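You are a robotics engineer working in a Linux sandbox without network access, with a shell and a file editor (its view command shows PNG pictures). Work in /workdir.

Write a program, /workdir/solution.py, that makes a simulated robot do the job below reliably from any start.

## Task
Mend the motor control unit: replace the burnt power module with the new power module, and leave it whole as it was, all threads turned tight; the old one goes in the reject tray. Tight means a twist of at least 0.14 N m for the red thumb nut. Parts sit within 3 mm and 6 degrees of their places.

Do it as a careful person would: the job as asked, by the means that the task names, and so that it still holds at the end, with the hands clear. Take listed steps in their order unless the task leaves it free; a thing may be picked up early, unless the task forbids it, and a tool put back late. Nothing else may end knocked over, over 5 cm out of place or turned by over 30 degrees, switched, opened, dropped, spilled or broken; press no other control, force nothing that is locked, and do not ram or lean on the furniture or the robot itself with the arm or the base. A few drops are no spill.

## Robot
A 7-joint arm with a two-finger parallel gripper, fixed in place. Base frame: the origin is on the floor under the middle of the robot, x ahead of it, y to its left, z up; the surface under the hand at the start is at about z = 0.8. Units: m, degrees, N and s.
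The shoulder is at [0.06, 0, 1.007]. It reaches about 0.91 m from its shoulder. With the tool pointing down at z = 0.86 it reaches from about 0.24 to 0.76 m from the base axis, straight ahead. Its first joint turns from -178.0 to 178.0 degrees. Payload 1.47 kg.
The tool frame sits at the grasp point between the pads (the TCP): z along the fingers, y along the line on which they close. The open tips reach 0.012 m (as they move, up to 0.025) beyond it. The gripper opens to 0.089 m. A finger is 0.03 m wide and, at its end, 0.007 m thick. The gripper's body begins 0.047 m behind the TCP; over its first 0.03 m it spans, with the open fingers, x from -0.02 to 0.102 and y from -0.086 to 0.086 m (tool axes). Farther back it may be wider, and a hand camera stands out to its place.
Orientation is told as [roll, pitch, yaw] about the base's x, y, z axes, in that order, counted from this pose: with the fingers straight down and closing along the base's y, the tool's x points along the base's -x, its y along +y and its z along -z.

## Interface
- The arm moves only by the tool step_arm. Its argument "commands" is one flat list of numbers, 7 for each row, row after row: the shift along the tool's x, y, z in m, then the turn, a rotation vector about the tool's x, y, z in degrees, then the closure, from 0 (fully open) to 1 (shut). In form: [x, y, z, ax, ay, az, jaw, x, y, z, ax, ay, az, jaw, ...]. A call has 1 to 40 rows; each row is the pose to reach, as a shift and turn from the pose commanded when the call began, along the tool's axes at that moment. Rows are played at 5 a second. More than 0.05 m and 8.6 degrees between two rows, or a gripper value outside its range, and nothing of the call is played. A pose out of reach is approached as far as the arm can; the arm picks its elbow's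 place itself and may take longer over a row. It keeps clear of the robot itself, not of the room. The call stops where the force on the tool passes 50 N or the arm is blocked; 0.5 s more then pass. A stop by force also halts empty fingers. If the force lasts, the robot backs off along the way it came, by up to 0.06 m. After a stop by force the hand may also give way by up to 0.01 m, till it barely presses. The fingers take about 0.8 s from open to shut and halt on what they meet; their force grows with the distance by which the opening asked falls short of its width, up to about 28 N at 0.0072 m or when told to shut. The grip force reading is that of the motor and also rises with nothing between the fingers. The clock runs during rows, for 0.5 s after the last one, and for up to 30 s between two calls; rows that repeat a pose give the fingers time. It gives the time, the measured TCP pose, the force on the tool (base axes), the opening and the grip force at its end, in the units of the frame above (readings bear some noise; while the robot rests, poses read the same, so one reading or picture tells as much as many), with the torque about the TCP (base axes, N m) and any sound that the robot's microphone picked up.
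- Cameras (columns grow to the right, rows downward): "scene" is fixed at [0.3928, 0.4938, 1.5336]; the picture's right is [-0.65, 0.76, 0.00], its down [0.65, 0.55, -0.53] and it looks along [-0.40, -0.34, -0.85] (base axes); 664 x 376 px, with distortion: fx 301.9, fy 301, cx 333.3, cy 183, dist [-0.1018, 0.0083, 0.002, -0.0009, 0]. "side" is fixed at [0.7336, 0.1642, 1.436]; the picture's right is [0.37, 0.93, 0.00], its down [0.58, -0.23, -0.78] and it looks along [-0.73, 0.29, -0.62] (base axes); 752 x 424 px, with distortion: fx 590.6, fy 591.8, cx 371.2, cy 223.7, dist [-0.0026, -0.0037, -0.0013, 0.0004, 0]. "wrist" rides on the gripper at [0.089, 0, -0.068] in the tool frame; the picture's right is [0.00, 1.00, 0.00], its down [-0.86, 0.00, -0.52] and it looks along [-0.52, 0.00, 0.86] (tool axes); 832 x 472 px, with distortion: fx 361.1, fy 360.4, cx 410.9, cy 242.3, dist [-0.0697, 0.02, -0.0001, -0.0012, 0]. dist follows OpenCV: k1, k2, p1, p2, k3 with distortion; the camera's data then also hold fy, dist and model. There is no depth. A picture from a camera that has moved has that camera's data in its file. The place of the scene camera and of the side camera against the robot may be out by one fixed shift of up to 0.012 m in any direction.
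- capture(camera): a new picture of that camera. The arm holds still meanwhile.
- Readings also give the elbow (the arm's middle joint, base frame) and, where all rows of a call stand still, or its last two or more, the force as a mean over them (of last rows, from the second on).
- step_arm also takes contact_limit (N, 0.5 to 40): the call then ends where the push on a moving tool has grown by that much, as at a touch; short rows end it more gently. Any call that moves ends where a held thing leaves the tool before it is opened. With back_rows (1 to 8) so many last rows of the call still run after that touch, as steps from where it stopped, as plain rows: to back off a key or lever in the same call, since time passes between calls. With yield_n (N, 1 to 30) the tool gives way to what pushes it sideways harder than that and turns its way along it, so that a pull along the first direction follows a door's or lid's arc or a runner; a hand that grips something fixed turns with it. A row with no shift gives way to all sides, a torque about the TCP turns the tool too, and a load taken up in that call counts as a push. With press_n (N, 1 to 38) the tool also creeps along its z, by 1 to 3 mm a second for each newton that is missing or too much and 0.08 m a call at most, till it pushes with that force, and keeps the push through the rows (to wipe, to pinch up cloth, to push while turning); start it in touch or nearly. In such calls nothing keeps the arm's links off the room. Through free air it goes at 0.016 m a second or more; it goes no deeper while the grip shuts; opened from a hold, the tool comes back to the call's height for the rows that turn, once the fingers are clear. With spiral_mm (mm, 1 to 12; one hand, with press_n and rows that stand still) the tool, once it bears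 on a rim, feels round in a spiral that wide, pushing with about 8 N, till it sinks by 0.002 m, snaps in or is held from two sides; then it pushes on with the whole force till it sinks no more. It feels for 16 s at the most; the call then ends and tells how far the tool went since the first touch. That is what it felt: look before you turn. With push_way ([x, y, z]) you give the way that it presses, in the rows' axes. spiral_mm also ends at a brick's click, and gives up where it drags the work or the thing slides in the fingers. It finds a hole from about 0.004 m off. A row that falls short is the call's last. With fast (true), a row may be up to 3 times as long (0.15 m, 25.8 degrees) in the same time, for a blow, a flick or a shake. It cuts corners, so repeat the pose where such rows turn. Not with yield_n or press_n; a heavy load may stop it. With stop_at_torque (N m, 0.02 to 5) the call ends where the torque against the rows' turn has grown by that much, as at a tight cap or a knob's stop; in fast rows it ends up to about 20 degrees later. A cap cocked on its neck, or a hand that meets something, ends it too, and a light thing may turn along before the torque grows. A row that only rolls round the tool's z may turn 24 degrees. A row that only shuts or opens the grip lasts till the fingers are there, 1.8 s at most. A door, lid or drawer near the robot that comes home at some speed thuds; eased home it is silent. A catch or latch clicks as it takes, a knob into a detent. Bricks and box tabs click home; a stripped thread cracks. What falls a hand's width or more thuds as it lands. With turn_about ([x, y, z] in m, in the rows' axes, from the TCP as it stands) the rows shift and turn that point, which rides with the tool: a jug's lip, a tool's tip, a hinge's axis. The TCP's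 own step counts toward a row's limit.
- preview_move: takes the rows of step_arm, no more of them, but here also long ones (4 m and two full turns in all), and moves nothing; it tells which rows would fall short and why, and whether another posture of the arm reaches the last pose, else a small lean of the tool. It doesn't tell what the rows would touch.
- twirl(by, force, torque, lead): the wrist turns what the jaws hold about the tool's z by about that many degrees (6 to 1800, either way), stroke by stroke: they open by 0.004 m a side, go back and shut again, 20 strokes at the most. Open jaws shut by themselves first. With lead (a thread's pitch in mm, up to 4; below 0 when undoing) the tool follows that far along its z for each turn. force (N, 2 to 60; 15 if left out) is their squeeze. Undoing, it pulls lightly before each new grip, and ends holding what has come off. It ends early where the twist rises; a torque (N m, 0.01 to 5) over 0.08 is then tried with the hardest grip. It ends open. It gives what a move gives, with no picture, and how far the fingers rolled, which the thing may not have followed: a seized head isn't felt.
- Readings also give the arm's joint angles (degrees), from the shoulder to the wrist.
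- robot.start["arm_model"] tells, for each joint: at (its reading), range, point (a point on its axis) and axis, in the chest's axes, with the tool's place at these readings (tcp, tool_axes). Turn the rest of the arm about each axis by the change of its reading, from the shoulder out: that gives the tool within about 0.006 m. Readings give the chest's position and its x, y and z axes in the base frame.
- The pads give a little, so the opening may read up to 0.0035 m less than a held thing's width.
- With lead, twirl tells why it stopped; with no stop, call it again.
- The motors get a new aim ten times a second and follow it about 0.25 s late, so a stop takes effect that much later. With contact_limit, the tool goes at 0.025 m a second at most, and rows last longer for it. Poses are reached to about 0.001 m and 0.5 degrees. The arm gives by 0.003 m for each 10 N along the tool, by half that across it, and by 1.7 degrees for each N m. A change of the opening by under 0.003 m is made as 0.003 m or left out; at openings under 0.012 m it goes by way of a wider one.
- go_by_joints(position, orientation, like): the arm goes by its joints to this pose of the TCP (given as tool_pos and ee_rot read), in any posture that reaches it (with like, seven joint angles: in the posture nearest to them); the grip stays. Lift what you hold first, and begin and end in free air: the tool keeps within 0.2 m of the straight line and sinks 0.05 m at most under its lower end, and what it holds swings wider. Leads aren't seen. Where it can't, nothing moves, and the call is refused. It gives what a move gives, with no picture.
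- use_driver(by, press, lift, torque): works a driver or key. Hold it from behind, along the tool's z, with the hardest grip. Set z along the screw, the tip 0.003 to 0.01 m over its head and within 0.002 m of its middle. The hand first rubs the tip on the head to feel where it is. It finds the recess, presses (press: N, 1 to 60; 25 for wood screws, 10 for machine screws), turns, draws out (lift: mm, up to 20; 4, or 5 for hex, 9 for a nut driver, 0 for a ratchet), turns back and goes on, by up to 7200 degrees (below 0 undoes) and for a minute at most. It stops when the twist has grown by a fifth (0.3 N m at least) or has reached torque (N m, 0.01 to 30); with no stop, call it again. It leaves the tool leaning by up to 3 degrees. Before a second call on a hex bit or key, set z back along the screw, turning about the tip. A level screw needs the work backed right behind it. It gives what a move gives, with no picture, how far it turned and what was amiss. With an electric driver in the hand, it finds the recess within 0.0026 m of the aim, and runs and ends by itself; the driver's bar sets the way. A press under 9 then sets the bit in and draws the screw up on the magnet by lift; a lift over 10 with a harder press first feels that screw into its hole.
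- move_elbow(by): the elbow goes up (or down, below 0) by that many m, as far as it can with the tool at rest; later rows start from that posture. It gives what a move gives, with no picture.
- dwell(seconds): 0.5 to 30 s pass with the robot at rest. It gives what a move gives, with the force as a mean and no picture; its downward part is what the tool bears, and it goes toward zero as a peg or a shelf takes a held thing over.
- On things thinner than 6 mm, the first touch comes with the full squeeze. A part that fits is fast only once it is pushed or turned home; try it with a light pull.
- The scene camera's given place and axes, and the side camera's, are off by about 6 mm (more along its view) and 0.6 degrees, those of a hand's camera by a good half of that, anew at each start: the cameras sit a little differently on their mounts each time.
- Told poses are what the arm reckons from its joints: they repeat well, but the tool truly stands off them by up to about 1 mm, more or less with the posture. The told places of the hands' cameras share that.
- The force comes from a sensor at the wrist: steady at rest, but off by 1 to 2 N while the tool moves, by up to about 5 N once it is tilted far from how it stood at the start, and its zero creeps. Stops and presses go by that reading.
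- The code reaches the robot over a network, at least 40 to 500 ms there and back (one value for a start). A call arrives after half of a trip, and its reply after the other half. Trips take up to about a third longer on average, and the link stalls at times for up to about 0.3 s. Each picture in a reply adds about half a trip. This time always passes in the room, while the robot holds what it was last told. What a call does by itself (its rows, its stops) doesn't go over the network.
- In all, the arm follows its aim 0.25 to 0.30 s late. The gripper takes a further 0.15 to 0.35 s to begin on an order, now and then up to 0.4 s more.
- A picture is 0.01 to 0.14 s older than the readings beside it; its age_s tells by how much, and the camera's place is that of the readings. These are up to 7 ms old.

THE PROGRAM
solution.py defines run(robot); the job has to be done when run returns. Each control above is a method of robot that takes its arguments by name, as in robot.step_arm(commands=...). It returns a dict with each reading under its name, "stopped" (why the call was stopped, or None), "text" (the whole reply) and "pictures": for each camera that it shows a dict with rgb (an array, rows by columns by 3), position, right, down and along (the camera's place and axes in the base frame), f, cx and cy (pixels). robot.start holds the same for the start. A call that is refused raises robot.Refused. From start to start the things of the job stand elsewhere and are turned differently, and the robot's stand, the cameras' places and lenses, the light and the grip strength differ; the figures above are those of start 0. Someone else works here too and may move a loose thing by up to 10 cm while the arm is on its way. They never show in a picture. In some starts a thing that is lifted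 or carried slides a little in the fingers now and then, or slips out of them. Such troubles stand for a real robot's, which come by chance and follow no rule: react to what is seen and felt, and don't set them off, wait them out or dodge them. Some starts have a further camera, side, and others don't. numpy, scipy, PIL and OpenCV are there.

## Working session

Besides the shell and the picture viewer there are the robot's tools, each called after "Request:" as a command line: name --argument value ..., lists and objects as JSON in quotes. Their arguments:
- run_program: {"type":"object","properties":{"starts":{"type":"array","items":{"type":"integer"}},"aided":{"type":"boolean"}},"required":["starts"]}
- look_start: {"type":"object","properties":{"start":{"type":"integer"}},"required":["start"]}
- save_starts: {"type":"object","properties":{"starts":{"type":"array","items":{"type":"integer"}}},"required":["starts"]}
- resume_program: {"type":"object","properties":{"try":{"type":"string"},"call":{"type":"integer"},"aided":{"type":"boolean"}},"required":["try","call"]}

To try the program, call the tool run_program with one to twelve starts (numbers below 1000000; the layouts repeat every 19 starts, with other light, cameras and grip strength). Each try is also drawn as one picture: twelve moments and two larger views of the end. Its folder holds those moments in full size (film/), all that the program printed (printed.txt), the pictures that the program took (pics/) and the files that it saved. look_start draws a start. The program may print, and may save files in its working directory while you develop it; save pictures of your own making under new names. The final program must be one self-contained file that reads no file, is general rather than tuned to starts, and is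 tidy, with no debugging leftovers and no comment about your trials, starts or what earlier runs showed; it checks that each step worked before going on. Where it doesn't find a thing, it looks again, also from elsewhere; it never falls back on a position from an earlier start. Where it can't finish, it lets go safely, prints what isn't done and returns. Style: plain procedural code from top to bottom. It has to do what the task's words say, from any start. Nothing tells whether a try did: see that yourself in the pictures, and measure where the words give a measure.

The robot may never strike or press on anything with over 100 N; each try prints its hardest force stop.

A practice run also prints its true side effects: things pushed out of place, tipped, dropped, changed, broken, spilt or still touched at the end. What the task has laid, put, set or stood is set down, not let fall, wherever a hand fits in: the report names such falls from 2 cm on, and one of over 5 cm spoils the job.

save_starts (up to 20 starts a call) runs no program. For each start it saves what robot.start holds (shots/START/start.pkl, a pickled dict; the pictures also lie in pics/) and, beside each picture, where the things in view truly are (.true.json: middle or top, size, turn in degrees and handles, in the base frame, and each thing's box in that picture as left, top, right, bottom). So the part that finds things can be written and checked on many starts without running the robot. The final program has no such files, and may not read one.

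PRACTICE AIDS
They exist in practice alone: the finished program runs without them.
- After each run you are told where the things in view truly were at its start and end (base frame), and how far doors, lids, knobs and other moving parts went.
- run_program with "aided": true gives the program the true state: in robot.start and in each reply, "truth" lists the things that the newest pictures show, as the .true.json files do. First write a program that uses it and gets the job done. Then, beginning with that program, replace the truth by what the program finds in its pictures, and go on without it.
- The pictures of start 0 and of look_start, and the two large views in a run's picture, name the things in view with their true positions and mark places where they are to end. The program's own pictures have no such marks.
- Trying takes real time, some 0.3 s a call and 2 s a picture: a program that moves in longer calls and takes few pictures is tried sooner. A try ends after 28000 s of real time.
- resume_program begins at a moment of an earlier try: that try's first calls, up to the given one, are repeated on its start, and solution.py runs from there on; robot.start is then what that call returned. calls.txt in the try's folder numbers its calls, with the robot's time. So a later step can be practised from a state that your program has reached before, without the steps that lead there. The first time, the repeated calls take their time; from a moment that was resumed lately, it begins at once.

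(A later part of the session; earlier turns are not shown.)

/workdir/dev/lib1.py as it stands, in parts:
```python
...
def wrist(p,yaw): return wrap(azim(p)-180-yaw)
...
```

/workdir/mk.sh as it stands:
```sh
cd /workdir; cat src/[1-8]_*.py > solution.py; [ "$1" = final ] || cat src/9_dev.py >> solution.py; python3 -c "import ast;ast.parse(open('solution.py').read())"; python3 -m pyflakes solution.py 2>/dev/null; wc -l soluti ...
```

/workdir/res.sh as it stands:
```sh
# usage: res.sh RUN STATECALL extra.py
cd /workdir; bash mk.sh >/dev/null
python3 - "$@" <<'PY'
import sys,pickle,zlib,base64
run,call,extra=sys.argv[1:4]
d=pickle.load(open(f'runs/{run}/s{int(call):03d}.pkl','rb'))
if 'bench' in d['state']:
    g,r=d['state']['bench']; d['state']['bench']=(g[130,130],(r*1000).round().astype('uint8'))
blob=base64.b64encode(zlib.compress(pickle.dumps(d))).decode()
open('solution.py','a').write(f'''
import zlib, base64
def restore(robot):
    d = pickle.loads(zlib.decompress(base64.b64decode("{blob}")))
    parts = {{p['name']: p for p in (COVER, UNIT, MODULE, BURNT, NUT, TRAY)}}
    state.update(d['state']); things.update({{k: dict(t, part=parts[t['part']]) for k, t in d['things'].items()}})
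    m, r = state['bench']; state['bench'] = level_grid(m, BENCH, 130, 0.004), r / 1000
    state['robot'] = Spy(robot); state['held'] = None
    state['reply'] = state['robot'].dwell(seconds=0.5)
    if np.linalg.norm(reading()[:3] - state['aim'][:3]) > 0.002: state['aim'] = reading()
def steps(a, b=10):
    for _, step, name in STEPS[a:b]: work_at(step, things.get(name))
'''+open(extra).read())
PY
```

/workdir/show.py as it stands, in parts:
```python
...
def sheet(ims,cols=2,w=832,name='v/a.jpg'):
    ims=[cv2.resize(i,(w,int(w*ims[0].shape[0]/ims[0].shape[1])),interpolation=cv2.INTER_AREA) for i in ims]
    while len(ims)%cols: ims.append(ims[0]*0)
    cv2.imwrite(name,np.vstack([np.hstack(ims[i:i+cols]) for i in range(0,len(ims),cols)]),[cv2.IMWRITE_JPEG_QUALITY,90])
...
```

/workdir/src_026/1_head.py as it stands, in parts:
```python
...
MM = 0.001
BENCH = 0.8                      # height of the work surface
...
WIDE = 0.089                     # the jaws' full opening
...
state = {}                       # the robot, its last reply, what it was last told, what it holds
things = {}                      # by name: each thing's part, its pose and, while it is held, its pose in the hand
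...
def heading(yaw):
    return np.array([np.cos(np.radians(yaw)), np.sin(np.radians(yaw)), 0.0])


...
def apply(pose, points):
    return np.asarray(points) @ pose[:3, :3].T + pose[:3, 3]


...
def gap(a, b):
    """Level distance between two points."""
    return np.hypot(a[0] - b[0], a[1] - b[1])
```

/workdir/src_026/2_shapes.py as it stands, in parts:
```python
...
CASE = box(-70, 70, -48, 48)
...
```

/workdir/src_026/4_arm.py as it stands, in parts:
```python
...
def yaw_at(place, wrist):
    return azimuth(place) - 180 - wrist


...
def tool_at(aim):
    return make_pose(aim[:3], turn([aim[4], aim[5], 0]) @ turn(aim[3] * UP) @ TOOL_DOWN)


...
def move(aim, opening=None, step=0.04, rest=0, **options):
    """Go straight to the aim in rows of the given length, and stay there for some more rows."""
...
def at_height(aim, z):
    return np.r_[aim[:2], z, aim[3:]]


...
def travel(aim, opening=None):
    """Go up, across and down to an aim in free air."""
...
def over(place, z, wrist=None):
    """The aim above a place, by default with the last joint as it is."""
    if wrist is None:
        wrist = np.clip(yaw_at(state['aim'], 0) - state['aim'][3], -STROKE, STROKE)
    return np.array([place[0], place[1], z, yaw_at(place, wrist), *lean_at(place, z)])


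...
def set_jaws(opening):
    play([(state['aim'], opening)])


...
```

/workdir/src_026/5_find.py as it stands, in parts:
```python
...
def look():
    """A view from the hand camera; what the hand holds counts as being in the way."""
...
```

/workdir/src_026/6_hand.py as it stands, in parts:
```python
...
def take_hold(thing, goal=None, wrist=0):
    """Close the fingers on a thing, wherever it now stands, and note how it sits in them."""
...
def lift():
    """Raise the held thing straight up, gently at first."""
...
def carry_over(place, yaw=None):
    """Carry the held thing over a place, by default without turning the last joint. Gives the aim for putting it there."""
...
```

Request:
run_program --starts '[100,101,102,103,104,105]'

```text
start 100: the program ran to its end; ended at 624 s after 365 calls; force stops 0; side effects: none; picture: runs/028_start100/film.png
truly, at the start (base frame, m): motor control unit middle [0.371, 0.38, 0.83], turned 8.0 degrees; control unit cover middle [0.371, 0.38, 0.847], turned 8.0 degrees; power module middle [0.509, 0.322, 0.812], turned -124.0 degrees; red thumb nut middle [0.317, 0.372, 0.858], turned 8.0 degrees; red thumb nut middle [0.426, 0.388, 0.858], turned 8.0 degrees; reject tray top [0.567, 0.431, 0.802], turned 108.0 degrees
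truly, at the end (base frame, m): motor control unit middle [0.374, 0.378, 0.83], turned 9.0 degrees; control unit cover middle [0.374, 0.378, 0.847], turned 9.0 degrees; power module middle [0.366, 0.377, 0.828], turned 9.0 degrees; red thumb nut middle [0.319, 0.369, 0.858], turned -27.0 degrees; red thumb nut middle [0.428, 0.386, 0.858], turned 104.0 degrees; burnt power module middle [0.567, 0.433, 0.814], turned -3.0 degrees; reject tray top [0.567, 0.431, 0.802], turned 108.0 degrees; reject tray middle [0.567, 0.431, 0.808], turned 108.0 degrees; tested parts tray middle [0.26, 0.605, 0.808], turned 0.0 degrees; flux pen middle [0.321, 0.675, 0.806], turned -90.0 degrees; iron cord middle [0.572, 0.7, 0.808]; parts scale tare button middle [0.127, 0.613, 0.819], slid to -0.0 (shut 0.0, open 0.002); soldering tile middle [0.32, 0.76, 0.803], turned 0.0 degrees; load switch board middle [0.32, 0.764, 0.808], turned 0.0 degrees
truly, parts that move: parts scale tare button slides from 0 (shut) to 2 (open) mm: -0 at the start, -0 to -0 on the way, -0 at the end; solder reel turns from 0 (shut) to 360 (open) degrees: -0 at the start, -0 to -0 on the way, -0 at the end
The unit is mended and closed.

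start 101: the program ran to its end; ended at 639 s after 380 calls; force stops 0; side effects: none; picture: runs/028_start101/film.png
truly, at the start (base frame, m): motor control unit middle [0.337, 0.436, 0.83], turned 8.0 degrees; control unit cover middle [0.337, 0.436, 0.847], turned 8.0 degrees; power module middle [0.488, 0.38, 0.812], turned 37.0 degrees; red thumb nut middle [0.283, 0.428, 0.858], turned 8.0 degrees; red thumb nut middle [0.391, 0.444, 0.858], turned 8.0 degrees; reject tray top [0.467, 0.641, 0.802], turned 24.0 degrees
truly, at the end (base frame, m): motor control unit middle [0.337, 0.436, 0.83], turned 7.0 degrees; control unit cover middle [0.337, 0.435, 0.847], turned 7.0 degrees; power module middle [0.329, 0.435, 0.828], turned 7.0 degrees; red thumb nut middle [0.283, 0.429, 0.858], turned 116.0 degrees; red thumb nut middle [0.392, 0.443, 0.858], turned -8.0 degrees; burnt power module middle [0.462, 0.639, 0.814], turned 3.0 degrees; reject tray top [0.468, 0.642, 0.802], turned 24.0 degrees; reject tray middle [0.468, 0.642, 0.808], turned 24.0 degrees; tested parts tray middle [0.31, 0.655, 0.808], turned 0.0 degrees; flux pen middle [0.371, 0.725, 0.806], turned -90.0 degrees; parts scale tare button middle [0.177, 0.663, 0.819], slid to -0.0 (shut 0.0, open 0.002); soldering tile middle [0.37, 0.81, 0.803], turned 0.0 degrees; load switch board middle [0.37, 0.814, 0.808], turned 0.0 degrees; soldering iron middle [0.54, 0.823, 0.838], turned 0.0 degrees; parts scale middle [0.135, 0.725, 0.809], turned 0.0 degrees; iron cord middle [0.622, 0.75, 0.808]
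truly, parts that move: parts scale tare button slides from 0 (shut) to 2 (open) mm: -0 at the start, -0 to -0 on the way, -0 at the end; solder reel turns from 0 (shut) to 360 (open) degrees: -0 at the start, -0 to -0 on the way, -0 at the end
The unit is mended and closed.

start 102: the program ran to its end; ended at 607 s after 360 calls; force stops 0; side effects: none; picture: runs/028_start102/film.png
truly, at the start (base frame, m): motor control unit middle [0.311, 0.333, 0.83], turned 40.0 degrees; control unit cover middle [0.311, 0.333, 0.847], turned 40.0 degrees; power module middle [0.565, 0.25, 0.812], turned -85.0 degrees; red thumb nut middle [0.269, 0.298, 0.858], turned 40.0 degrees; red thumb nut middle [0.354, 0.368, 0.858], turned 40.0 degrees; reject tray top [0.409, 0.525, 0.802], turned 3.0 degrees
truly, at the end (base frame, m): motor control unit middle [0.312, 0.334, 0.83], turned 40.0 degrees; control unit cover middle [0.312, 0.334, 0.847], turned 40.0 degrees; power module middle [0.306, 0.329, 0.828], turned 39.0 degrees; red thumb nut middle [0.269, 0.299, 0.858], turned 12.0 degrees; red thumb nut middle [0.354, 0.369, 0.858], turned 144.0 degrees; burnt power module middle [0.41, 0.526, 0.814], turned 42.0 degrees; reject tray top [0.409, 0.525, 0.802], turned 3.0 degrees; reject tray middle [0.409, 0.525, 0.808], turned 3.0 degrees; tested parts tray middle [0.26, 0.555, 0.808], turned 0.0 degrees; flux pen middle [0.321, 0.625, 0.806], turned -90.0 degrees; parts scale tare button middle [0.127, 0.563, 0.819], slid to -0.0 (shut 0.0, open 0.002); soldering iron middle [0.49, 0.723, 0.838], turned 0.0 degrees; soldering tile middle [0.32, 0.71, 0.803], turned 0.0 degrees; load switch board middle [0.32, 0.714, 0.808], turned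 0.0 degrees; iron cord middle [0.572, 0.65, 0.808]; parts scale middle [0.085, 0.625, 0.809], turned 0.0 degrees
truly, parts that move: parts scale tare button slides from 0 (shut) to 2 (open) mm: -0 at the start, -0 to -0 on the way, -0 at the end; solder reel turns from 0 (shut) to 360 (open) degrees: -0 at the start, -0 to -0 on the way, -0 at the end
The unit is mended and closed.

start 103: the program ran to its end; ended at 337 s after 187 calls; force stops 0; side effects: none; picture: runs/028_start103/film.png
truly, at the start (base frame, m): motor control unit middle [0.295, 0.411, 0.83], turned -42.0 degrees; control unit cover middle [0.295, 0.411, 0.847], turned -42.0 degrees; power module middle [0.473, 0.331, 0.812], turned 154.0 degrees; red thumb nut middle [0.254, 0.448, 0.858], turned -42.0 degrees; red thumb nut middle [0.336, 0.374, 0.858], turned -42.0 degrees; reject tray top [0.413, 0.579, 0.802], turned 15.0 degrees; parts scale tare button middle [0.127, 0.613, 0.819], slid to -0.0 (shut 0.0, open 0.002); tested parts tray middle [0.26, 0.605, 0.808], turned 0.0 degrees; parts scale middle [0.085, 0.675, 0.809], turned 0.0 degrees; reject tray middle [0.413, 0.579, 0.808], turned 15.0 degrees
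truly, at the end (base frame, m): motor control unit middle [0.295, 0.411, 0.83], turned -42.0 degrees; control unit cover middle [0.232, 0.409, 0.84], turned -63.0 degrees; power module middle [0.473, 0.331, 0.812], turned 154.0 degrees; red thumb nut middle [0.191, 0.499, 0.806], turned -28.0 degrees; red thumb nut middle [0.399, 0.323, 0.806], turned -179.0 degrees; burnt power module middle [0.289, 0.416, 0.828], turned -42.0 degrees; reject tray top [0.413, 0.579, 0.802], turned 15.0 degrees; mini speaker middle [-0.163, 0.675, 0.805], turned 5.0 degrees; microphone board middle [-0.169, 0.705, 0.804], turned 2.0 degrees; amplifier board middle [-0.205, 0.703, 0.804], turned 4.0 degrees; spur gear middle [-0.258, 0.717, 0.808], turned 61.0 degrees; parts scale tare button middle [0.127, 0.613, 0.819], slid to -0.0 (shut 0.0, open 0.002); spur gear middle [-0.258, 0.747, 0.811], turned -7.0 degrees; carrier board middle [-0.161, 0.76, 0.815], turned 2.0 degrees; controller board middle [-0.208, 0.758, 0.805], turned 1.0 degrees; parts scale middle [0.085, 0.675, 0.809], turned 0.0 degrees
truly, parts that move: parts scale tare button slides from 0 (shut) to 2 (open) mm: -0 at the start, -0 to -0 on the way, -0 at the end; solder reel turns from 0 (shut) to 360 (open) degrees: -0 at the start, -0 to -0 on the way, -0 at the end
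Stopped: the arm cannot get to [-0.3   0.34  1.13]. Not done: take off the cover; find the socket; put the burnt module in the reject tray; plug in the new module; put the cover back; screw on the first thumb nut; screw on the second thumb nut.

start 104: the program ran to its end; ended at 636 s after 357 calls; force stops 0; side effects: none; picture: runs/028_start104/film.png
truly, at the start (base frame, m): motor control unit middle [0.212, 0.422, 0.83], turned -62.0 degrees; control unit cover middle [0.212, 0.422, 0.847], turned -62.0 degrees; power module middle [0.475, 0.387, 0.812], turned -5.0 degrees; red thumb nut middle [0.186, 0.471, 0.858], turned -62.0 degrees; red thumb nut middle [0.238, 0.374, 0.858], turned -62.0 degrees; reject tray top [0.313, 0.584, 0.802], turned -16.0 degrees; parts scale tare button middle [0.027, 0.613, 0.819], slid to -0.0 (shut 0.0, open 0.002); tested parts tray middle [0.16, 0.605, 0.808], turned 0.0 degrees; parts scale middle [-0.015, 0.675, 0.809], turned 0.0 degrees; flux pen middle [0.221, 0.675, 0.806], turned -90.0 degrees; reject tray middle [0.313, 0.584, 0.808], turned -16.0 degrees; soldering tile middle [0.22, 0.76, 0.803], turned 0.0 degrees; load switch board middle [0.22, 0.764, 0.808], turned 0.0 degrees; solder reel middle [0.115, 0.835, 0.84], turned to -0.0 degrees (shut 0.0, open 360.0)
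truly, at the end (base frame, m): motor control unit middle [0.21, 0.421, 0.83], turned -62.0 degrees; control unit cover middle [0.21, 0.42, 0.847], turned -61.0 degrees; power module middle [0.206, 0.428, 0.828], turned -62.0 degrees; red thumb nut middle [0.184, 0.469, 0.858], turned -15.0 degrees; red thumb nut middle [0.236, 0.372, 0.858], turned 25.0 degrees; burnt power module middle [0.313, 0.585, 0.814], turned -66.0 degrees; reject tray top [0.313, 0.584, 0.802], turned -16.0 degrees; tested parts tray middle [0.16, 0.605, 0.808], turned 0.0 degrees; reject tray middle [0.313, 0.584, 0.808], turned -16.0 degrees; parts scale tare button middle [0.027, 0.613, 0.819], slid to -0.0 (shut 0.0, open 0.002); flux pen middle [0.221, 0.675, 0.806], turned -90.0 degrees; parts scale middle [-0.015, 0.675, 0.809], turned 0.0 degrees; soldering tile middle [0.22, 0.76, 0.803], turned 0.0 degrees; load switch board middle [0.22, 0.764, 0.808], turned 0.0 degrees; soldering iron middle [0.39, 0.773, 0.838], turned 0.0 degrees; solder reel middle [0.115, 0.835, 0.84], turned to -0.0 degrees (shut 0.0, open 360.0)
truly, parts that move: parts scale tare button slides from 0 (shut) to 2 (open) mm: -0 at the start, -0 to -0 on the way, -0 at the end; solder reel turns from 0 (shut) to 360 (open) degrees: -0 at the start, -0 to -0 on the way, -0 at the end
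The unit is mended and closed.

start 105: the program ran to its end; ended at 635 s after 357 calls; force stops 0; side effects: none; picture: runs/028_start105/film.png
truly, at the start (base frame, m): motor control unit middle [0.248, 0.33, 0.83], turned -11.0 degrees; control unit cover middle [0.248, 0.33, 0.847], turned -11.0 degrees; power module middle [0.383, 0.28, 0.812], turned 172.0 degrees; red thumb nut middle [0.194, 0.34, 0.858], turned -11.0 degrees; red thumb nut middle [0.302, 0.319, 0.858], turned -11.0 degrees; reject tray top [0.491, 0.368, 0.802], turned 21.0 degrees; tested parts tray middle [0.21, 0.555, 0.808], turned 0.0 degrees; parts scale tare button middle [0.077, 0.563, 0.819], slid to -0.0 (shut 0.0, open 0.002); flux pen middle [0.271, 0.625, 0.806], turned -90.0 degrees; parts scale middle [0.035, 0.625, 0.809], turned 0.0 degrees; reject tray middle [0.491, 0.368, 0.808], turned 21.0 degrees
truly, at the end (base frame, m): motor control unit middle [0.248, 0.329, 0.83], turned -11.0 degrees; control unit cover middle [0.248, 0.33, 0.847], turned -11.0 degrees; power module middle [0.24, 0.331, 0.828], turned -11.0 degrees; red thumb nut middle [0.194, 0.34, 0.858], turned -28.0 degrees; red thumb nut middle [0.302, 0.319, 0.858], turned -25.0 degrees; burnt power module middle [0.49, 0.368, 0.814], turned -32.0 degrees; reject tray top [0.491, 0.368, 0.802], turned 21.0 degrees; tested parts tray middle [0.21, 0.555, 0.808], turned 0.0 degrees; parts scale tare button middle [0.077, 0.563, 0.819], slid to -0.0 (shut 0.0, open 0.002); flux pen middle [0.271, 0.625, 0.806], turned -90.0 degrees; reject tray middle [0.491, 0.368, 0.808], turned 21.0 degrees; parts scale middle [0.035, 0.625, 0.809], turned 0.0 degrees; soldering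 tile middle [0.27, 0.71, 0.803], turned 0.0 degrees; load switch board middle [0.27, 0.714, 0.808], turned 0.0 degrees
truly, parts that move: parts scale tare button slides from 0 (shut) to 2 (open) mm: -0 at the start, -0 to -0 on the way, -0 at the end; solder reel turns from 0 (shut) to 360 (open) degrees: -0 at the start, -0 to -0 on the way, -0 at the end
The unit is mended and closed.
```

View /workdir/runs/028_start103/film.png

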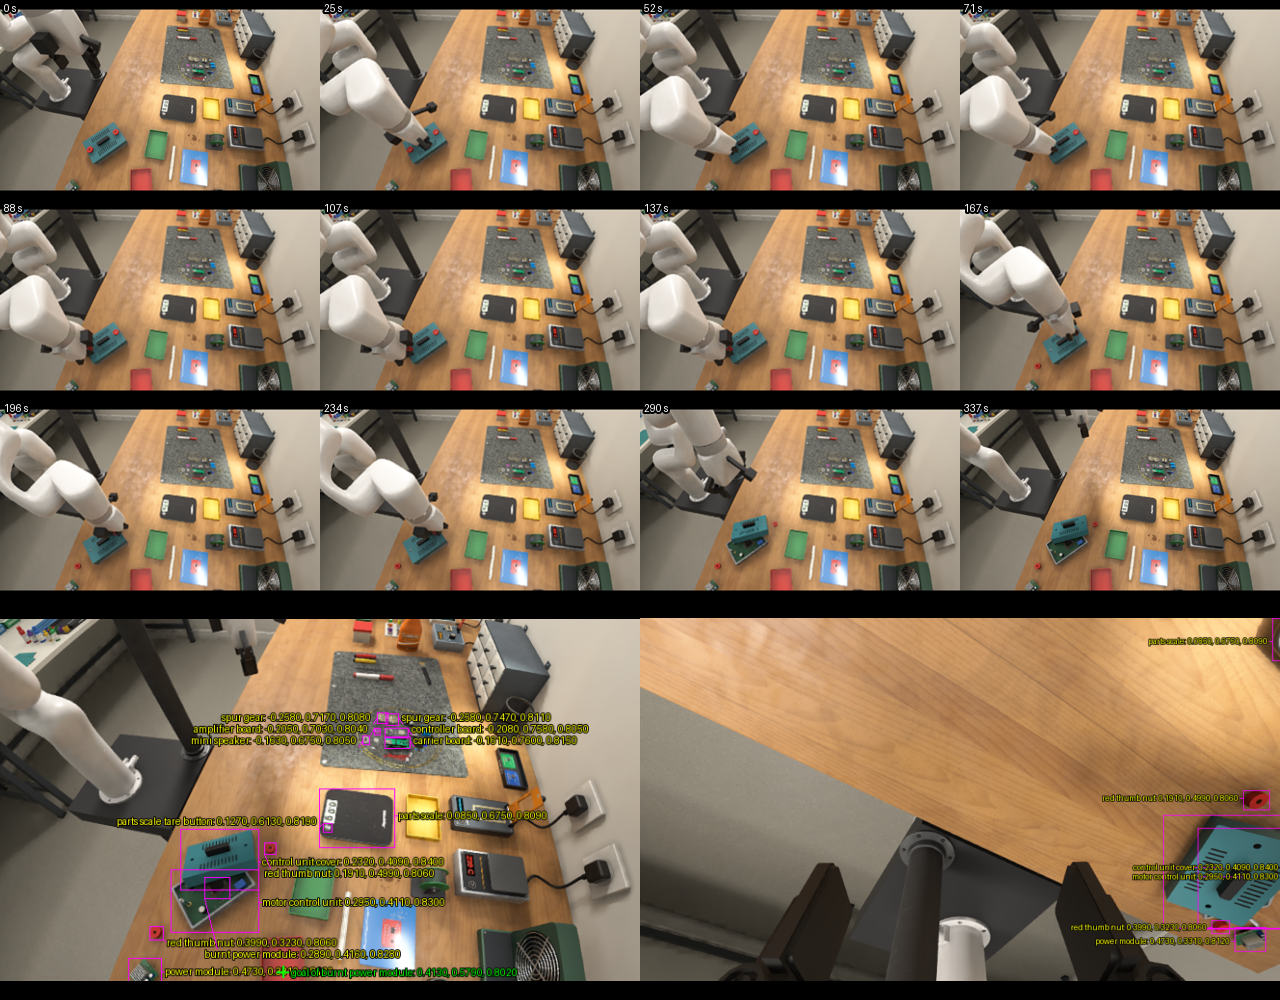

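```bash
cd /workdir && ls runs/028_start103 runs/028_start103/pics | head -120; tail -50 runs/028_start103/calls.txt | cut -c1-220
```

```text
runs/028_start103:
calls.txt
film
film.png
pics
printed.txt
solution.py

runs/028_start103/pics:
000_scene.json
000_scene.png
000_side.json
000_side.png
000_wrist.json
000_wrist.png
002_wrist.json
002_wrist.png
005_wrist.json
005_wrist.png
007_wrist.json
007_wrist.png
010_wrist.json
010_wrist.png
013_wrist.json
013_wrist.png
018_wrist.json
018_wrist.png
023_wrist.json
023_wrist.png
026_wrist.json
026_wrist.png
029_wrist.json
029_wrist.png
037_wrist.json
037_wrist.png
110_wrist.json
110_wrist.png
113_wrist.json
113_wrist.png
117_wrist.json
117_wrist.png
177_wrist.json
177_wrist.png
180_wrist.json
180_wrist.png
184_wrist.json
184_wrist.png
190_wrist.json
190_wrist.png
193_wrist.json
193_wrist.png
195_wrist.json
195_wrist.png
197_wrist.json
197_wrist.png
199_wrist.json
199_wrist.png
201_wrist.json
201_wrist.png
204_wrist.json
204_wrist.png
206_wrist.json
206_wrist.png
208_wrist.json
208_wrist.png
210_wrist.json
210_wrist.png
212_wrist.json
212_wrist.png
215_wrist.json
215_wrist.png
217_wrist.json
217_wrist.png
138 258.3 s step_arm
139 259.8 s step_arm
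140 263.1 s step_arm
141 265.6 s step_arm
142 266.9 s step_arm
143 268.2 s step_arm
144 269.3 s step_arm
145 270.9 s step_arm
146 271.1 s capture
147 273.5 s step_arm
148 273.6 s capture
149 275.0 s step_arm
150 276.7 s step_arm
151 277.9 s step_arm
152 278.1 s capture
153 280.2 s step_arm
154 281.9 s step_arm
155 283.4 s step_arm
156 285.0 s step_arm
157 286.7 s step_arm
158 286.8 s capture
159 290.3 s step_arm
160 290.4 s capture
161 293.0 s step_arm
162 293.1 s capture
163 296.8 s step_arm
164 296.9 s capture
165 299.4 s step_arm
166 299.5 s capture
167 303.2 s step_arm
168 303.3 s capture
169 305.7 s step_arm
170 305.8 s capture
171 308.2 s step_arm
172 308.3 s capture
173 314.4 s step_arm
174 314.5 s capture
175 316.0 s step_arm
176 316.1 s capture
177 319.1 s step_arm
178 319.3 s capture
179 324.0 s step_arm
180 324.2 s capture
181 327.7 s step_arm
182 327.9 s capture
183 332.2 s step_arm
184 333.1 s step_arm
185 334.0 s step_arm
186 334.9 s step_arm
187 336.6 s step_arm
```

```bash
cd /workdir && ls runs/028_start103/pics | grep png | tr '\n' ' '; sed -n 125,140p runs/028_start103/calls.txt; cat show.py; python3 - <<'E'
import cv2,glob
from show import sheet
fs=sorted(glob.glob('runs/028_start103/pics/*wrist.png'))
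print(fs[15:21])
sheet([cv2.imread(f) for f in fs[15:21]],2,700)
E
```

```text
000_scene.png 000_side.png 000_wrist.png 002_wrist.png 005_wrist.png 007_wrist.png 010_wrist.png 013_wrist.png 018_wrist.png 023_wrist.png 026_wrist.png 029_wrist.png 037_wrist.png 110_wrist.png 113_wrist.png 117_wrist.png 177_wrist.png 180_wrist.png 184_wrist.png 190_wrist.png 193_wrist.png 195_wrist.png 197_wrist.png 199_wrist.png 201_wrist.png 204_wrist.png 206_wrist.png 208_wrist.png 210_wrist.png 212_wrist.png 215_wrist.png 217_wrist.png 125 233.6 s step_arm
126 235.1 s step_arm
127 236.0 s step_arm
128 239.5 s step_arm
129 240.7 s step_arm
130 243.6 s step_arm
131 245.1 s step_arm
132 246.0 s step_arm
133 249.4 s step_arm
134 250.7 s step_arm
135 253.6 s step_arm
136 255.7 s step_arm
137 257.4 s step_arm
138 258.3 s step_arm
139 259.8 s step_arm
140 263.1 s step_arm
import sys,glob; sys.path.insert(0,'/workdir/dev')
from vis0 import *
def get(spec,run=None):
    if '/' in spec: run,spec=spec.split('/')
    fs=sorted(glob.glob(f'/workdir/runs/{run}/{spec}.pkl'))
    return load(fs[-1]),run
def sheet(ims,cols=2,w=832,name='v/a.jpg'):
    ims=[cv2.resize(i,(w,int(w*ims[0].shape[0]/ims[0].shape[1])),interpolation=cv2.INTER_AREA) for i in ims]
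    while len(ims)%cols: ims.append(ims[0]*0)
    cv2.imwrite(name,np.vstack([np.hstack(ims[i:i+cols]) for i in range(0,len(ims),cols)]),[cv2.IMWRITE_JPEG_QUALITY,90])
if __name__=='__main__':
    cols=int(sys.argv[1]); run=None; ims=[]
    for a in sys.argv[2:]:
        d,run=get(a,run); ims.append(d['pic']['rgb'][:,:,::-1].copy())
    sheet(ims,cols,1664//cols)
['runs/028_start103/pics/180_wrist.png', 'runs/028_start103/pics/184_wrist.png', 'runs/028_start103/pics/190_wrist.png', 'runs/028_start103/pics/193_wrist.png', 'runs/028_start103/pics/195_wrist.png', 'runs/028_start103/pics/197_wrist.png']
```

View /workdir/v/a.jpg

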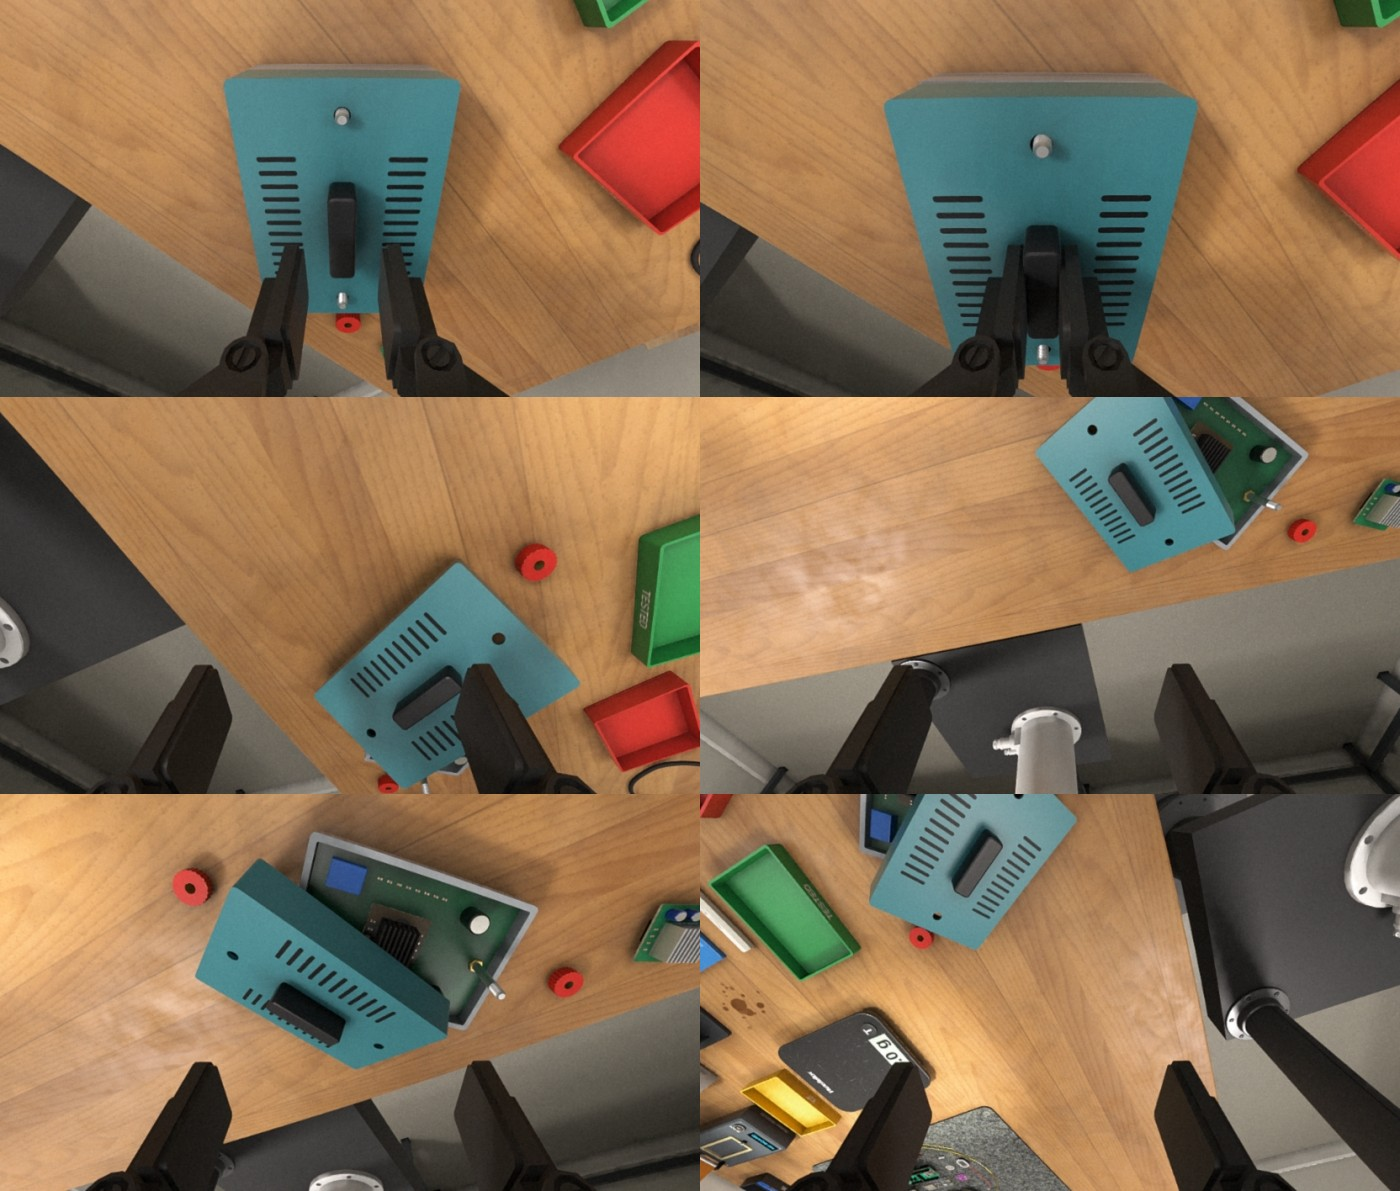

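```bash
cd /workdir && for f in $(grep -l "note_slip EVENT" runs/*/log.txt); do echo "## $f"; grep -n -B3 -A3 "note_slip EVENT" $f | cut -c1-230; done; ls runs/026_start7/s*.pkl; ls runs | tail -30 | tr '\n' ' '; nproc
```

```text
## runs/018_start1/log.txt
376-[295] tighten<put_on_nut 661.7 (390.7 545.8 880.6) r 0.3 0.7 -121.0 F 2.9 4.5 -1.6 Tz 0.16 w 0.0332 j7 7.0
377-[296] set_jaws<tighten 663.2 (388.0 545.4 880.4) r 0.1 0.1 -120.9 F -0.7 -0.2 0.3 Tz 0.0 w 0.0 j7 6.9
378-[297] rise<note_slip 664.3 (388.2 545.1 905.7) r 0.1 0.2 -120.9 F -1.1 -0.5 0.5 Tz 0.0 w 0.0 j7 6.5
379:  * note_slip EVENT
380-== STEP put_on_nut at call 297
381-[298] travel<view_from_above 665.4 (387.8 545.0 905.0) r 0.1 0.1 -120.9 F -1.4 -0.5 0.5 Tz 0.01 w 0.06 j7 6.5
382-[299] PIC view_from_above<locate ['stopped', 'text', 'taken', 'truth', 'pictures']
--
416-  * touch_down +83.9
417-  * free_spot nut (246.3 402.7 800.0)
418-[323] travel<carry_over 695.2 (247.1 403.7 906.6) r -0.6 0.4 -144.6 F -1.0 -0.8 0.5 Tz 0.01 w 0.0 j7 29.1 stopped in row 3: the held thing left the tool
419:  * note_slip EVENT
420-== STEP put_on_nut at call 323
421-[324] travel<view_from_above 696.4 (246.7 404.6 904.7) r 0.1 0.1 -144.5 F -0.6 -0.1 0.8 Tz 0.0 w 0.0597 j7 29.9
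422-[325] PIC view_from_above<locate ['stopped', 'text', 'taken', 'truth', 'pictures']
## runs/018_start17/log.txt
41-[30] stroke<take_off_nut 48.4 (350.3 418.2 878.7) r 0.0 0.1 115.0 F -1.9 0.4 0.2 Tz 0.03 w 0.0329 j7 122.4
42-[31] stroke<take_off_nut 52.2 (351.4 418.4 880.3) r 0.0 0.0 -4.7 F -0.2 0.0 -0.1 Tz 0.0 w 0.0 j7 -110.7
43-[32] rise<note_slip 53.1 (351.9 417.9 904.9) r 0.1 -0.1 -4.8 F 0.3 0.1 0.4 Tz -0.01 w 0.0 j7 -112.1
44:  * note_slip EVENT
45-== STEP take_off_nut at call 32
46-[33] travel<view_from_above 54.7 (350.8 418.4 904.5) r 0.0 0.0 -4.8 F 0.2 0.3 0.2 Tz 0.01 w 0.0888 j7 -111.9
47-[34] PIC view_from_above<locate ['stopped', 'text', 'taken', 'truth', 'pictures']
--
84-  * touch_down +73.9
85-  * free_spot nut (498.9 411.7 800.0)
86-[61] rise<travel 88.5 (518.5 375.7 906.3) r 0.1 0.2 -147.3 F 0.1 0.4 0.2 Tz 0.0 w 0.0 j7 13.2 stopped in row 1: the held thing left the tool
87:  * note_slip EVENT
88-== STEP take_off_nut at call 61
89-[62] travel<view_from_above 90.2 (519.4 376.2 905.0) r 0.1 0.2 -147.2 F 0.0 0.2 0.7 Tz 0.0 w 0.0888 j7 13.1
90-[63] PIC view_from_above<locate ['stopped', 'text', 'taken', 'truth', 'pictures']
## runs/018_start2/log.txt
381-[297] tighten<put_on_nut 596.9 (339.2 382.0 879.2) r -0.4 0.6 -125.9 F 4.1 4.3 -1.3 Tz 0.18 w 0.0333 j7 2.3
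382-[298] set_jaws<tighten 598.3 (337.1 380.0 878.1) r -0.5 0.1 -125.9 F -0.3 0.2 -0.7 Tz 0.01 w 0.0 j7 2.2
383-[299] rise<note_slip 599.3 (336.3 379.9 905.2) r -0.5 0.1 -125.8 F -0.3 0.4 -0.2 Tz 0.01 w 0.0 j7 1.0
384:  * note_slip EVENT
385-== STEP put_on_nut at call 299
386-[300] travel<view_from_above 600.9 (337.1 380.2 904.5) r 0.0 0.0 -126.0 F 0.2 0.2 -0.5 Tz 0.02 w 0.08 j7 1.9
387-[301] PIC view_from_above<locate ['stopped', 'text', 'taken', 'truth', 'pictures']
## runs/018_start3/log.txt
375-[292] tighten<put_on_nut 757.4 (439.3 377.1 888.6) r 1.2 0.0 -135.4 F 1.0 1.2 2.9 Tz 0.05 w 0.0329 j7 7.0
376-[293] set_jaws<tighten 759.3 (438.2 376.1 886.6) r 0.8 -0.3 -135.4 F 0.2 -0.5 -0.7 Tz 0.0 w 0.0 j7 6.6
377-[294] rise<note_slip 760.5 (438.6 376.2 904.6) r 0.9 -0.3 -135.5 F 0.4 -1.1 -0.5 Tz 0.0 w 0.0 j7 6.2
378:  * note_slip EVENT
379-== STEP put_on_nut at call 294
380-[295] travel<view_from_above 761.9 (438.0 376.3 904.9) r -0.1 0.1 -135.4 F 0.3 -0.9 -0.7 Tz 0.0 w 0.0688 j7 5.1
381-[296] PIC view_from_above<locate ['stopped', 'text', 'taken', 'truth', 'pictures']
## runs/018_start5/log.txt
305-[235] tighten<put_on_nut 545.6 (322.2 370.1 890.3) r 2.1 1.1 -125.5 F 0.2 0.6 -0.4 Tz 0.0 w 0.0328 j7 4.5
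306-[236] set_jaws<tighten 547.3 (322.2 370.6 890.1) r 2.1 1.1 -125.3 F 0.1 0.5 -0.2 Tz -0.01 w 0.0 j7 4.5
307-[237] rise<note_slip 548.4 (322.0 370.1 905.1) r 2.1 1.1 -125.3 F 0.3 0.3 -0.8 Tz -0.01 w 0.0 j7 3.0
308:  * note_slip EVENT
309-== STEP put_on_nut at call 237
310-[238] travel<view_from_above 550.2 (324.1 371.0 905.3) r 0.1 0.0 -125.2 F 0.1 0.2 -0.6 Tz 0.0 w 0.0884 j7 1.2
311-[239] PIC view_from_above<locate ['stopped', 'text', 'taken', 'truth', 'pictures']
--
346-  * touch_down +74.8
347-  * free_spot nut (275.2 528.3 800.0)
348-[264] rise<travel 585.8 (356.3 541.4 907.3) r 0.0 0.3 -148.7 F 0.4 0.6 -0.4 Tz 0.0 w 0.0 j7 42.9 stopped in row 1: the held thing left the tool
349:  * note_slip EVENT
350-== STEP put_on_nut at call 264
351-[265] travel<view_from_above 587.7 (356.0 541.1 904.7) r 0.1 0.2 -148.6 F 0.2 0.6 -0.3 Tz 0.0 w 0.0887 j7 42.8
352-[266] PIC view_from_above<locate ['stopped', 'text', 'taken', 'truth', 'pictures']
## runs/019_start12/log.txt
196-  * comes_free True
197-[151] lift<take_off_cover 302.7 (428.7 372.6 893.6) r 0.2 0.0 165.1 F -0.3 0.2 0.3 Tz 0.0 w 0.0 j7 63.9 stopped in row 5: the held thing left the tool
198-[152] rise<note_slip 303.7 (428.6 372.7 904.5) r 0.2 -0.1 165.0 F -0.2 0.2 0.4 Tz 0.0 w 0.0 j7 63.7
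199:  * note_slip EVENT
200-== STEP take_off_cover at call 152
201-[153] travel<view_from_above 305.0 (429.2 372.3 936.7) r -0.1 0.2 165.0 F 0.2 0.4 0.1 Tz 0.01 w 0.0853 j7 63.1
202-[154] PIC view_from_above<locate
--
309-  * note_hold cover (-0.6 -0.3 51.7) [0.98] (249.7 435.7 800.3) y-174.8 t0.3 ERR(-0.3 -0.4 0.3) y-1 tt0
310-[235] lift<put_on_cover 429.8 (249.9 435.9 863.9) r -0.3 0.2 -174.4 F -0.3 0.2 -0.4 Tz 0.0 w 0.0128 j7 65.8
311-[236] lift<put_on_cover 431.4 (249.4 435.4 919.2) r -0.3 0.2 -174.4 F -0.3 -0.1 0.7 Tz 0.0 w 0.0 j7 62.9 stopped in row 5: the held thing left the tool
312:  * note_slip EVENT
313-== STEP put_on_cover at call 236
314-[237] travel<view_from_above 433.4 (428.9 371.7 910.7) r 0.0 0.0 164.3 F -0.1 0.1 0.5 Tz 0.0 w 0.0887 j7 64.7
315-[238] PIC view_from_above<locate
## runs/026_start22/log.txt
194-  * comes_free True
195-[150] lift<take_off_cover 281.5 (391.7 345.3 893.5) r -0.1 -0.1 -142.3 F 0.4 0.5 -0.5 Tz -0.01 w 0.0128 j7 12.3
196-[151] lift<take_off_cover 283.3 (391.0 345.3 931.1) r -0.1 -0.1 -142.3 F 0.4 0.5 0.3 Tz -0.01 w 0.0 j7 10.6 stopped in row 4: the held thing left the tool
197:  * note_slip EVENT
198-== STEP take_off_cover at call 151
199-[152] travel<view_from_above 284.9 (391.7 344.8 937.2) r -0.1 -0.1 -142.3 F 0.4 0.5 0.3 Tz -0.01 w 0.0888 j7 10.2
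200-[153] PIC view_from_above<locate
## runs/026_start35/log.txt
255-[194] lift<plug_in_new_module 336.8 (501.9 305.2 849.0) r 0.2 0.1 112.5 F -0.4 0.0 -0.2 Tz 0.0 w 0.0221 j7 105.6
256-[195] lift<plug_in_new_module 337.4 (502.1 305.4 851.8) r 0.1 0.1 112.5 F -0.3 0.0 -0.1 Tz 0.0 w 0.0 j7 105.5 stopped in row 1: the held thing left the tool
257-[196] rise<note_slip 338.5 (502.1 305.1 904.6) r 0.2 0.1 112.5 F -0.4 0.1 -0.7 Tz 0.0 w 0.0 j7 104.7
258:  * note_slip EVENT
259-== STEP plug_in_new_module at call 196
260-[197] travel<view_from_above 340.3 (346.1 413.3 911.3) r 0.0 0.1 132.9 F -0.4 -0.2 -0.1 Tz 0.01 w 0.0888 j7 105.6
261-[198] PIC view_from_above<locate
## runs/026_start7/log.txt
269-[205] travel<carry_over 354.8 (463.5 301.2 918.7) r 0.0 0.0 -50.5 F -0.8 0.2 0.1 Tz 0.0 w 0.0221 j7 -89.5
270-[206] touch_down<put_aside 357.2 (463.3 300.9 870.4) r -0.1 0.0 -50.5 F -0.9 0.1 0.3 Tz 0.0 w 0.0 j7 -88.0 stopped in row 6: the held thing left the tool
271-[207] rise<note_slip 358.1 (462.7 300.6 904.6) r 0.0 0.0 -50.4 F -0.9 0.0 0.6 Tz 0.0 w 0.0 j7 -89.2
272:  * note_slip EVENT
273-== STEP plug_in_new_module at call 207
274-[208] travel<view_from_above 359.8 (309.6 333.2 910.7) r 0.1 0.1 -34.2 F -0.8 0.0 0.3 Tz 0.01 w 0.0888 j7 -96.3
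275-[209] PIC view_from_above<locate
runs/026_start7/s000.pkl
runs/026_start7/s019.pkl
runs/026_start7/s082.pkl
runs/026_start7/s140.pkl
runs/026_start7/s158.pkl
runs/026_start7/s161.pkl
runs/026_start7/s188.pkl
runs/026_start7/s207.pkl
020_start20 020_start23 020_start24 020_start25 020_start26 020_start27 021_start24 022_start24 023_start24 024_start20 025_start20 026_start21 026_start22 026_start28 026_start29 026_start30 026_start31 026_start32 026_start33 026_start34 026_start35 026_start7 026_start8 027_start7 028_start100 028_start101 028_start102 028_start103 028_start104 028_start105 2
```

```bash
cd /workdir && cat > x/drops_body.py <<'E'
def true_place(thing, near):
    ts = [t for t in DEV['truth'] or [] if t['name'] == TRUE[thing['part']['name']] and 'centre' in t]
    return min(ts, key=lambda t: gap(t['centre'], near)) if ts else None
def drop(thing, place, rng, lean=10):
    take_hold(thing); lift()
    carry_over(np.r_[place[:2], BENCH])
    move(state['aim'] + [0, 0, 0.004, 0, *rng.uniform(-lean, lean, 2)], rest=1)
    state['held'] = None
    set_jaws(thing['part']['opening'])
def run(robot):
    restore(robot)
    rng = np.random.default_rng(SEED)
    for name, ref, off in PLAN:
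        thing = things[name]
        place = apply(things[ref]['pose'], np.r_[off, 0] * MM)
        drop(thing, place, rng)
        log('== CASE', name, p3(place), 'next call', DEV['n'] + 1)
        t = None
        for wrist in (-110, 0, 110):
            travel(over(place, BENCH + 0.2, wrist), WIDE); look()
            t = true_place(thing, place) or t
        log('== TRUE', t)
        if t:
            for wrist in (110, 0, -110):
                travel(over(t['centre'], BENCH + (0.13 if name == 'cover' else 0.11), wrist), WIDE); look()
E
ls runs/026_start21/s*.pkl runs/026_start30/s*.pkl runs/026_start33/s*.pkl; grep -h "STEP plug" runs/026_start{21,30,33,7}/log.txt
cat > x/views.py <<'E'
def run(robot):
    restore(robot)
    p = np.array([0.438, 0.378, 0.8])
    log('== CASE new module', p3([0.4633, 0.3009, 0.8]), 'next call', DEV['n'] + 1)
    for wrist in (-110, 0, 110):
        travel(over([0.4633, 0.3009], BENCH + 0.2, wrist), WIDE); look()
    for wrist in (110, 0, -110):
        travel(over(p, BENCH + 0.11, wrist), WIDE); look()
    for place in ([0.55, 0.25], [0.05, 0.45], [0.3, 0.5], [-0.05, 0.55]):
      travel(over(place, BENCH + 0.15, 0), 0.05)
      for wrist in (-90, -45, 0, 45, 90):
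        yaw = yaw_at(place, wrist)
        aim = np.array([*place, BENCH + 0.028, yaw, *65 * heading(yaw + 90)[:2]])
        rows = []
        for a in (at_height(aim, BENCH + 0.11), aim):
            st = np.linalg.inv(tool_at(state['aim'])) @ tool_at(a)
            rows += [*st[:3, 3], *Rotation.from_matrix(st[:3, :3]).as_rotvec(degrees=True), 0.5]
        print(place, wrist, np.round(tool_at(aim)[2, :3], 2), robot.preview_move(commands=[float(v) for v in rows])['text'][:160].replace('\n', ' '))
E
bash res.sh 026_start7 207 x/views.py
```

```text
runs/026_start21/s000.pkl
runs/026_start21/s019.pkl
runs/026_start21/s077.pkl
runs/026_start21/s140.pkl
runs/026_start21/s158.pkl
runs/026_start21/s161.pkl
runs/026_start21/s189.pkl
runs/026_start21/s211.pkl
runs/026_start21/s236.pkl
runs/026_start21/s291.pkl
runs/026_start30/s000.pkl
runs/026_start30/s019.pkl
runs/026_start30/s077.pkl
runs/026_start30/s135.pkl
runs/026_start30/s152.pkl
runs/026_start30/s155.pkl
runs/026_start30/s183.pkl
runs/026_start30/s205.pkl
runs/026_start30/s230.pkl
runs/026_start30/s287.pkl
runs/026_start33/s000.pkl
runs/026_start33/s019.pkl
runs/026_start33/s082.pkl
runs/026_start33/s140.pkl
runs/026_start33/s157.pkl
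runs/026_start33/s160.pkl
runs/026_start33/s187.pkl
runs/026_start33/s214.pkl
runs/026_start33/s242.pkl
runs/026_start33/s300.pkl
== STEP plug_in_new_module at call 189
== STEP plug_in_new_module at call 183
== STEP plug_in_new_module at call 187
== STEP plug_in_new_module at call 188
== STEP plug_in_new_module at call 207
```

Request:
resume_program --try "026_start7" --call 207 --aided true

```text
start 7: the program ran to its end; ended at 387 s after 37 calls; force stops 0; side effects: none; picture: runs/029_start7/film.png
truly, at the start (base frame, m): motor control unit middle [0.311, 0.333, 0.83], turned 40.0 degrees; control unit cover middle [0.311, 0.333, 0.847], turned 40.0 degrees; power module middle [0.565, 0.25, 0.812], turned -85.0 degrees; red thumb nut middle [0.269, 0.298, 0.858], turned 40.0 degrees; red thumb nut middle [0.354, 0.368, 0.858], turned 40.0 degrees; reject tray top [0.409, 0.525, 0.802], turned 3.0 degrees; reject tray middle [0.409, 0.525, 0.808], turned 3.0 degrees; tested parts tray middle [0.26, 0.555, 0.808], turned 0.0 degrees; flux pen middle [0.321, 0.625, 0.806], turned -90.0 degrees
truly, at the end (base frame, m): motor control unit middle [0.31, 0.333, 0.83], turned 40.0 degrees; control unit cover middle [0.143, 0.413, 0.821], turned 65.0 degrees; power module middle [0.441, 0.376, 0.815], turned 7.0 degrees; red thumb nut middle [0.403, 0.257, 0.806], turned -103.0 degrees; red thumb nut middle [0.411, 0.425, 0.806], turned 46.0 degrees; burnt power module middle [0.408, 0.524, 0.814], turned 42.0 degrees; reject tray top [0.409, 0.525, 0.802], turned 3.0 degrees; mini speaker middle [-0.163, 0.625, 0.805], turned 5.0 degrees; parts scale middle [0.085, 0.625, 0.809], turned 0.0 degrees; parts scale tare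 button middle [0.127, 0.563, 0.819], slid to -0.0 (shut 0.0, open 0.002); speaker lead middle [-0.217, 0.622, 0.804]; amplifier board middle [-0.205, 0.653, 0.804], turned 4.0 degrees; carrier board middle [-0.161, 0.71, 0.815], turned 2.0 degrees; brass wire coil middle [-0.197, 0.723, 0.805], turned 0.0 degrees; controller board middle [-0.208, 0.708, 0.805], turned 1.0 degrees; spur gear middle [-0.258, 0.667, 0.808], turned 61.0 degrees
truly, parts that move: parts scale tare button slides from 0 (shut) to 2 (open) mm: -0 at the start, -0 to -0 on the way, -0 at the end; solder reel turns from 0 (shut) to 360 (open) degrees: -0 at the start, -0 to -0 on the way, -0 at the end
[0.55, 0.25] -90 [ 0.91  0.   -0.42] every row is in reach
[0.55, 0.25] -45 [ 0.91 -0.   -0.42] every row is in reach
[0.55, 0.25] 0 [ 0.91 -0.   -0.42] every row is in reach
[0.55, 0.25] 45 [ 0.91 -0.   -0.42] every row is in reach
[0.55, 0.25] 90 [ 0.91  0.   -0.42] every row is in reach
[0.05, 0.45] -90 [ 0.91  0.   -0.42] every row is in reach
[0.05, 0.45] -45 [ 0.91 -0.   -0.42] every row is in reach
[0.05, 0.45] 0 [ 0.91  0.   -0.42] every row is in reach
[0.05, 0.45] 45 [ 0.91  0.   -0.42] every row is in reach
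[0.05, 0.45] 90 [ 0.91  0.   -0.42] every row is in reach
[0.3, 0.5] -90 [ 0.91  0.   -0.42] every row is in reach
[0.3, 0.5] -45 [ 0.91  0.   -0.42] every row is in reach
[0.3, 0.5] 0 [ 0.91  0.   -0.42] every row is in reach
[0.3, 0.5] 45 [ 0.91 -0.   -0.42] every row is in reach
[0.3, 0.5] 90 [ 0.91  0.   -0.42] every row is in reach
[-0.05, 0.55] -90 [ 0.91 -0.   -0.42] every row is in reach
[-0.05, 0.55] -45 [ 0.91  0.   -0.42] every row is in reach
[-0.05, 0.55] 0 [ 0.91 -0.   -0.42] every row is in reach
[-0.05, 0.55] 45 [ 0.91  0.   -0.42] every row is in reach
[-0.05, 0.55] 90 [ 0.91 -0.   -0.42] every row is in reach
```

```bash
cd /workdir && cat > x/d1.py <<'E'
SEED = 1
PLAN = [('first nut', 'cover', [66, 20]), ('burnt module', 'tray', [0, 36]), ('new module', 'unit', [-10, 20]), ('second nut', 'unit', [20, 47])]
E
cat x/drops_body.py >> x/d1.py; bash res.sh 026_start21 189 x/d1.py
```

```text
(no output)
```

Request:
resume_program --try "026_start21" --call 189 --aided true

```text
start 21: the program ran to its end; ended at 454 s after 109 calls; force stops 0; side effects: cb burnt was dropped, not set down; picture: runs/030_start21/film.png
truly, at the start (base frame, m): motor control unit middle [0.285, 0.362, 0.83], turned 11.0 degrees; control unit cover middle [0.285, 0.362, 0.847], turned 11.0 degrees; power module middle [0.446, 0.449, 0.812], turned 136.0 degrees; red thumb nut middle [0.231, 0.352, 0.858], turned 11.0 degrees; red thumb nut middle [0.339, 0.373, 0.858], turned 11.0 degrees; reject tray top [0.325, 0.516, 0.802], turned 17.0 degrees
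truly, at the end (base frame, m): motor control unit middle [0.285, 0.362, 0.83], turned 11.0 degrees; control unit cover middle [0.088, 0.362, 0.821], turned 38.0 degrees; power module middle [0.236, 0.456, 0.817], turned -173.0 degrees; red thumb nut middle [0.127, 0.419, 0.832], turned 26.0 degrees; red thumb nut middle [0.336, 0.542, 0.808], turned -152.0 degrees; burnt power module middle [0.264, 0.478, 0.814], turned -84.0 degrees; reject tray top [0.326, 0.516, 0.802], turned 18.0 degrees; reject tray middle [0.326, 0.516, 0.808], turned 18.0 degrees; flux pen middle [0.221, 0.625, 0.806], turned -90.0 degrees; soldering iron middle [0.39, 0.723, 0.838], turned 0.0 degrees; iron cord middle [0.472, 0.65, 0.808]; tested parts tray middle [0.16, 0.555, 0.808], turned 0.0 degrees; iron stand middle [0.39, 0.733, 0.824], turned 0.0 degrees; soldering tile middle [0.22, 0.71, 0.803], turned 0.0 degrees; load switch board middle [0.22, 0.714, 0.808], turned 0.0 degrees; brass wool pot middle [0.315, 0.8, 0.813], turned 0.0 degrees
truly, parts that move: solder reel turns from 0 (shut) to 360 (open) degrees: -0 at the start, -0 to -0 on the way, -0 at the end; parts scale tare button slides from 0 (shut) to 2 (open) mm: -0 at the start, -0 to -0 on the way, -0 at the end
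```

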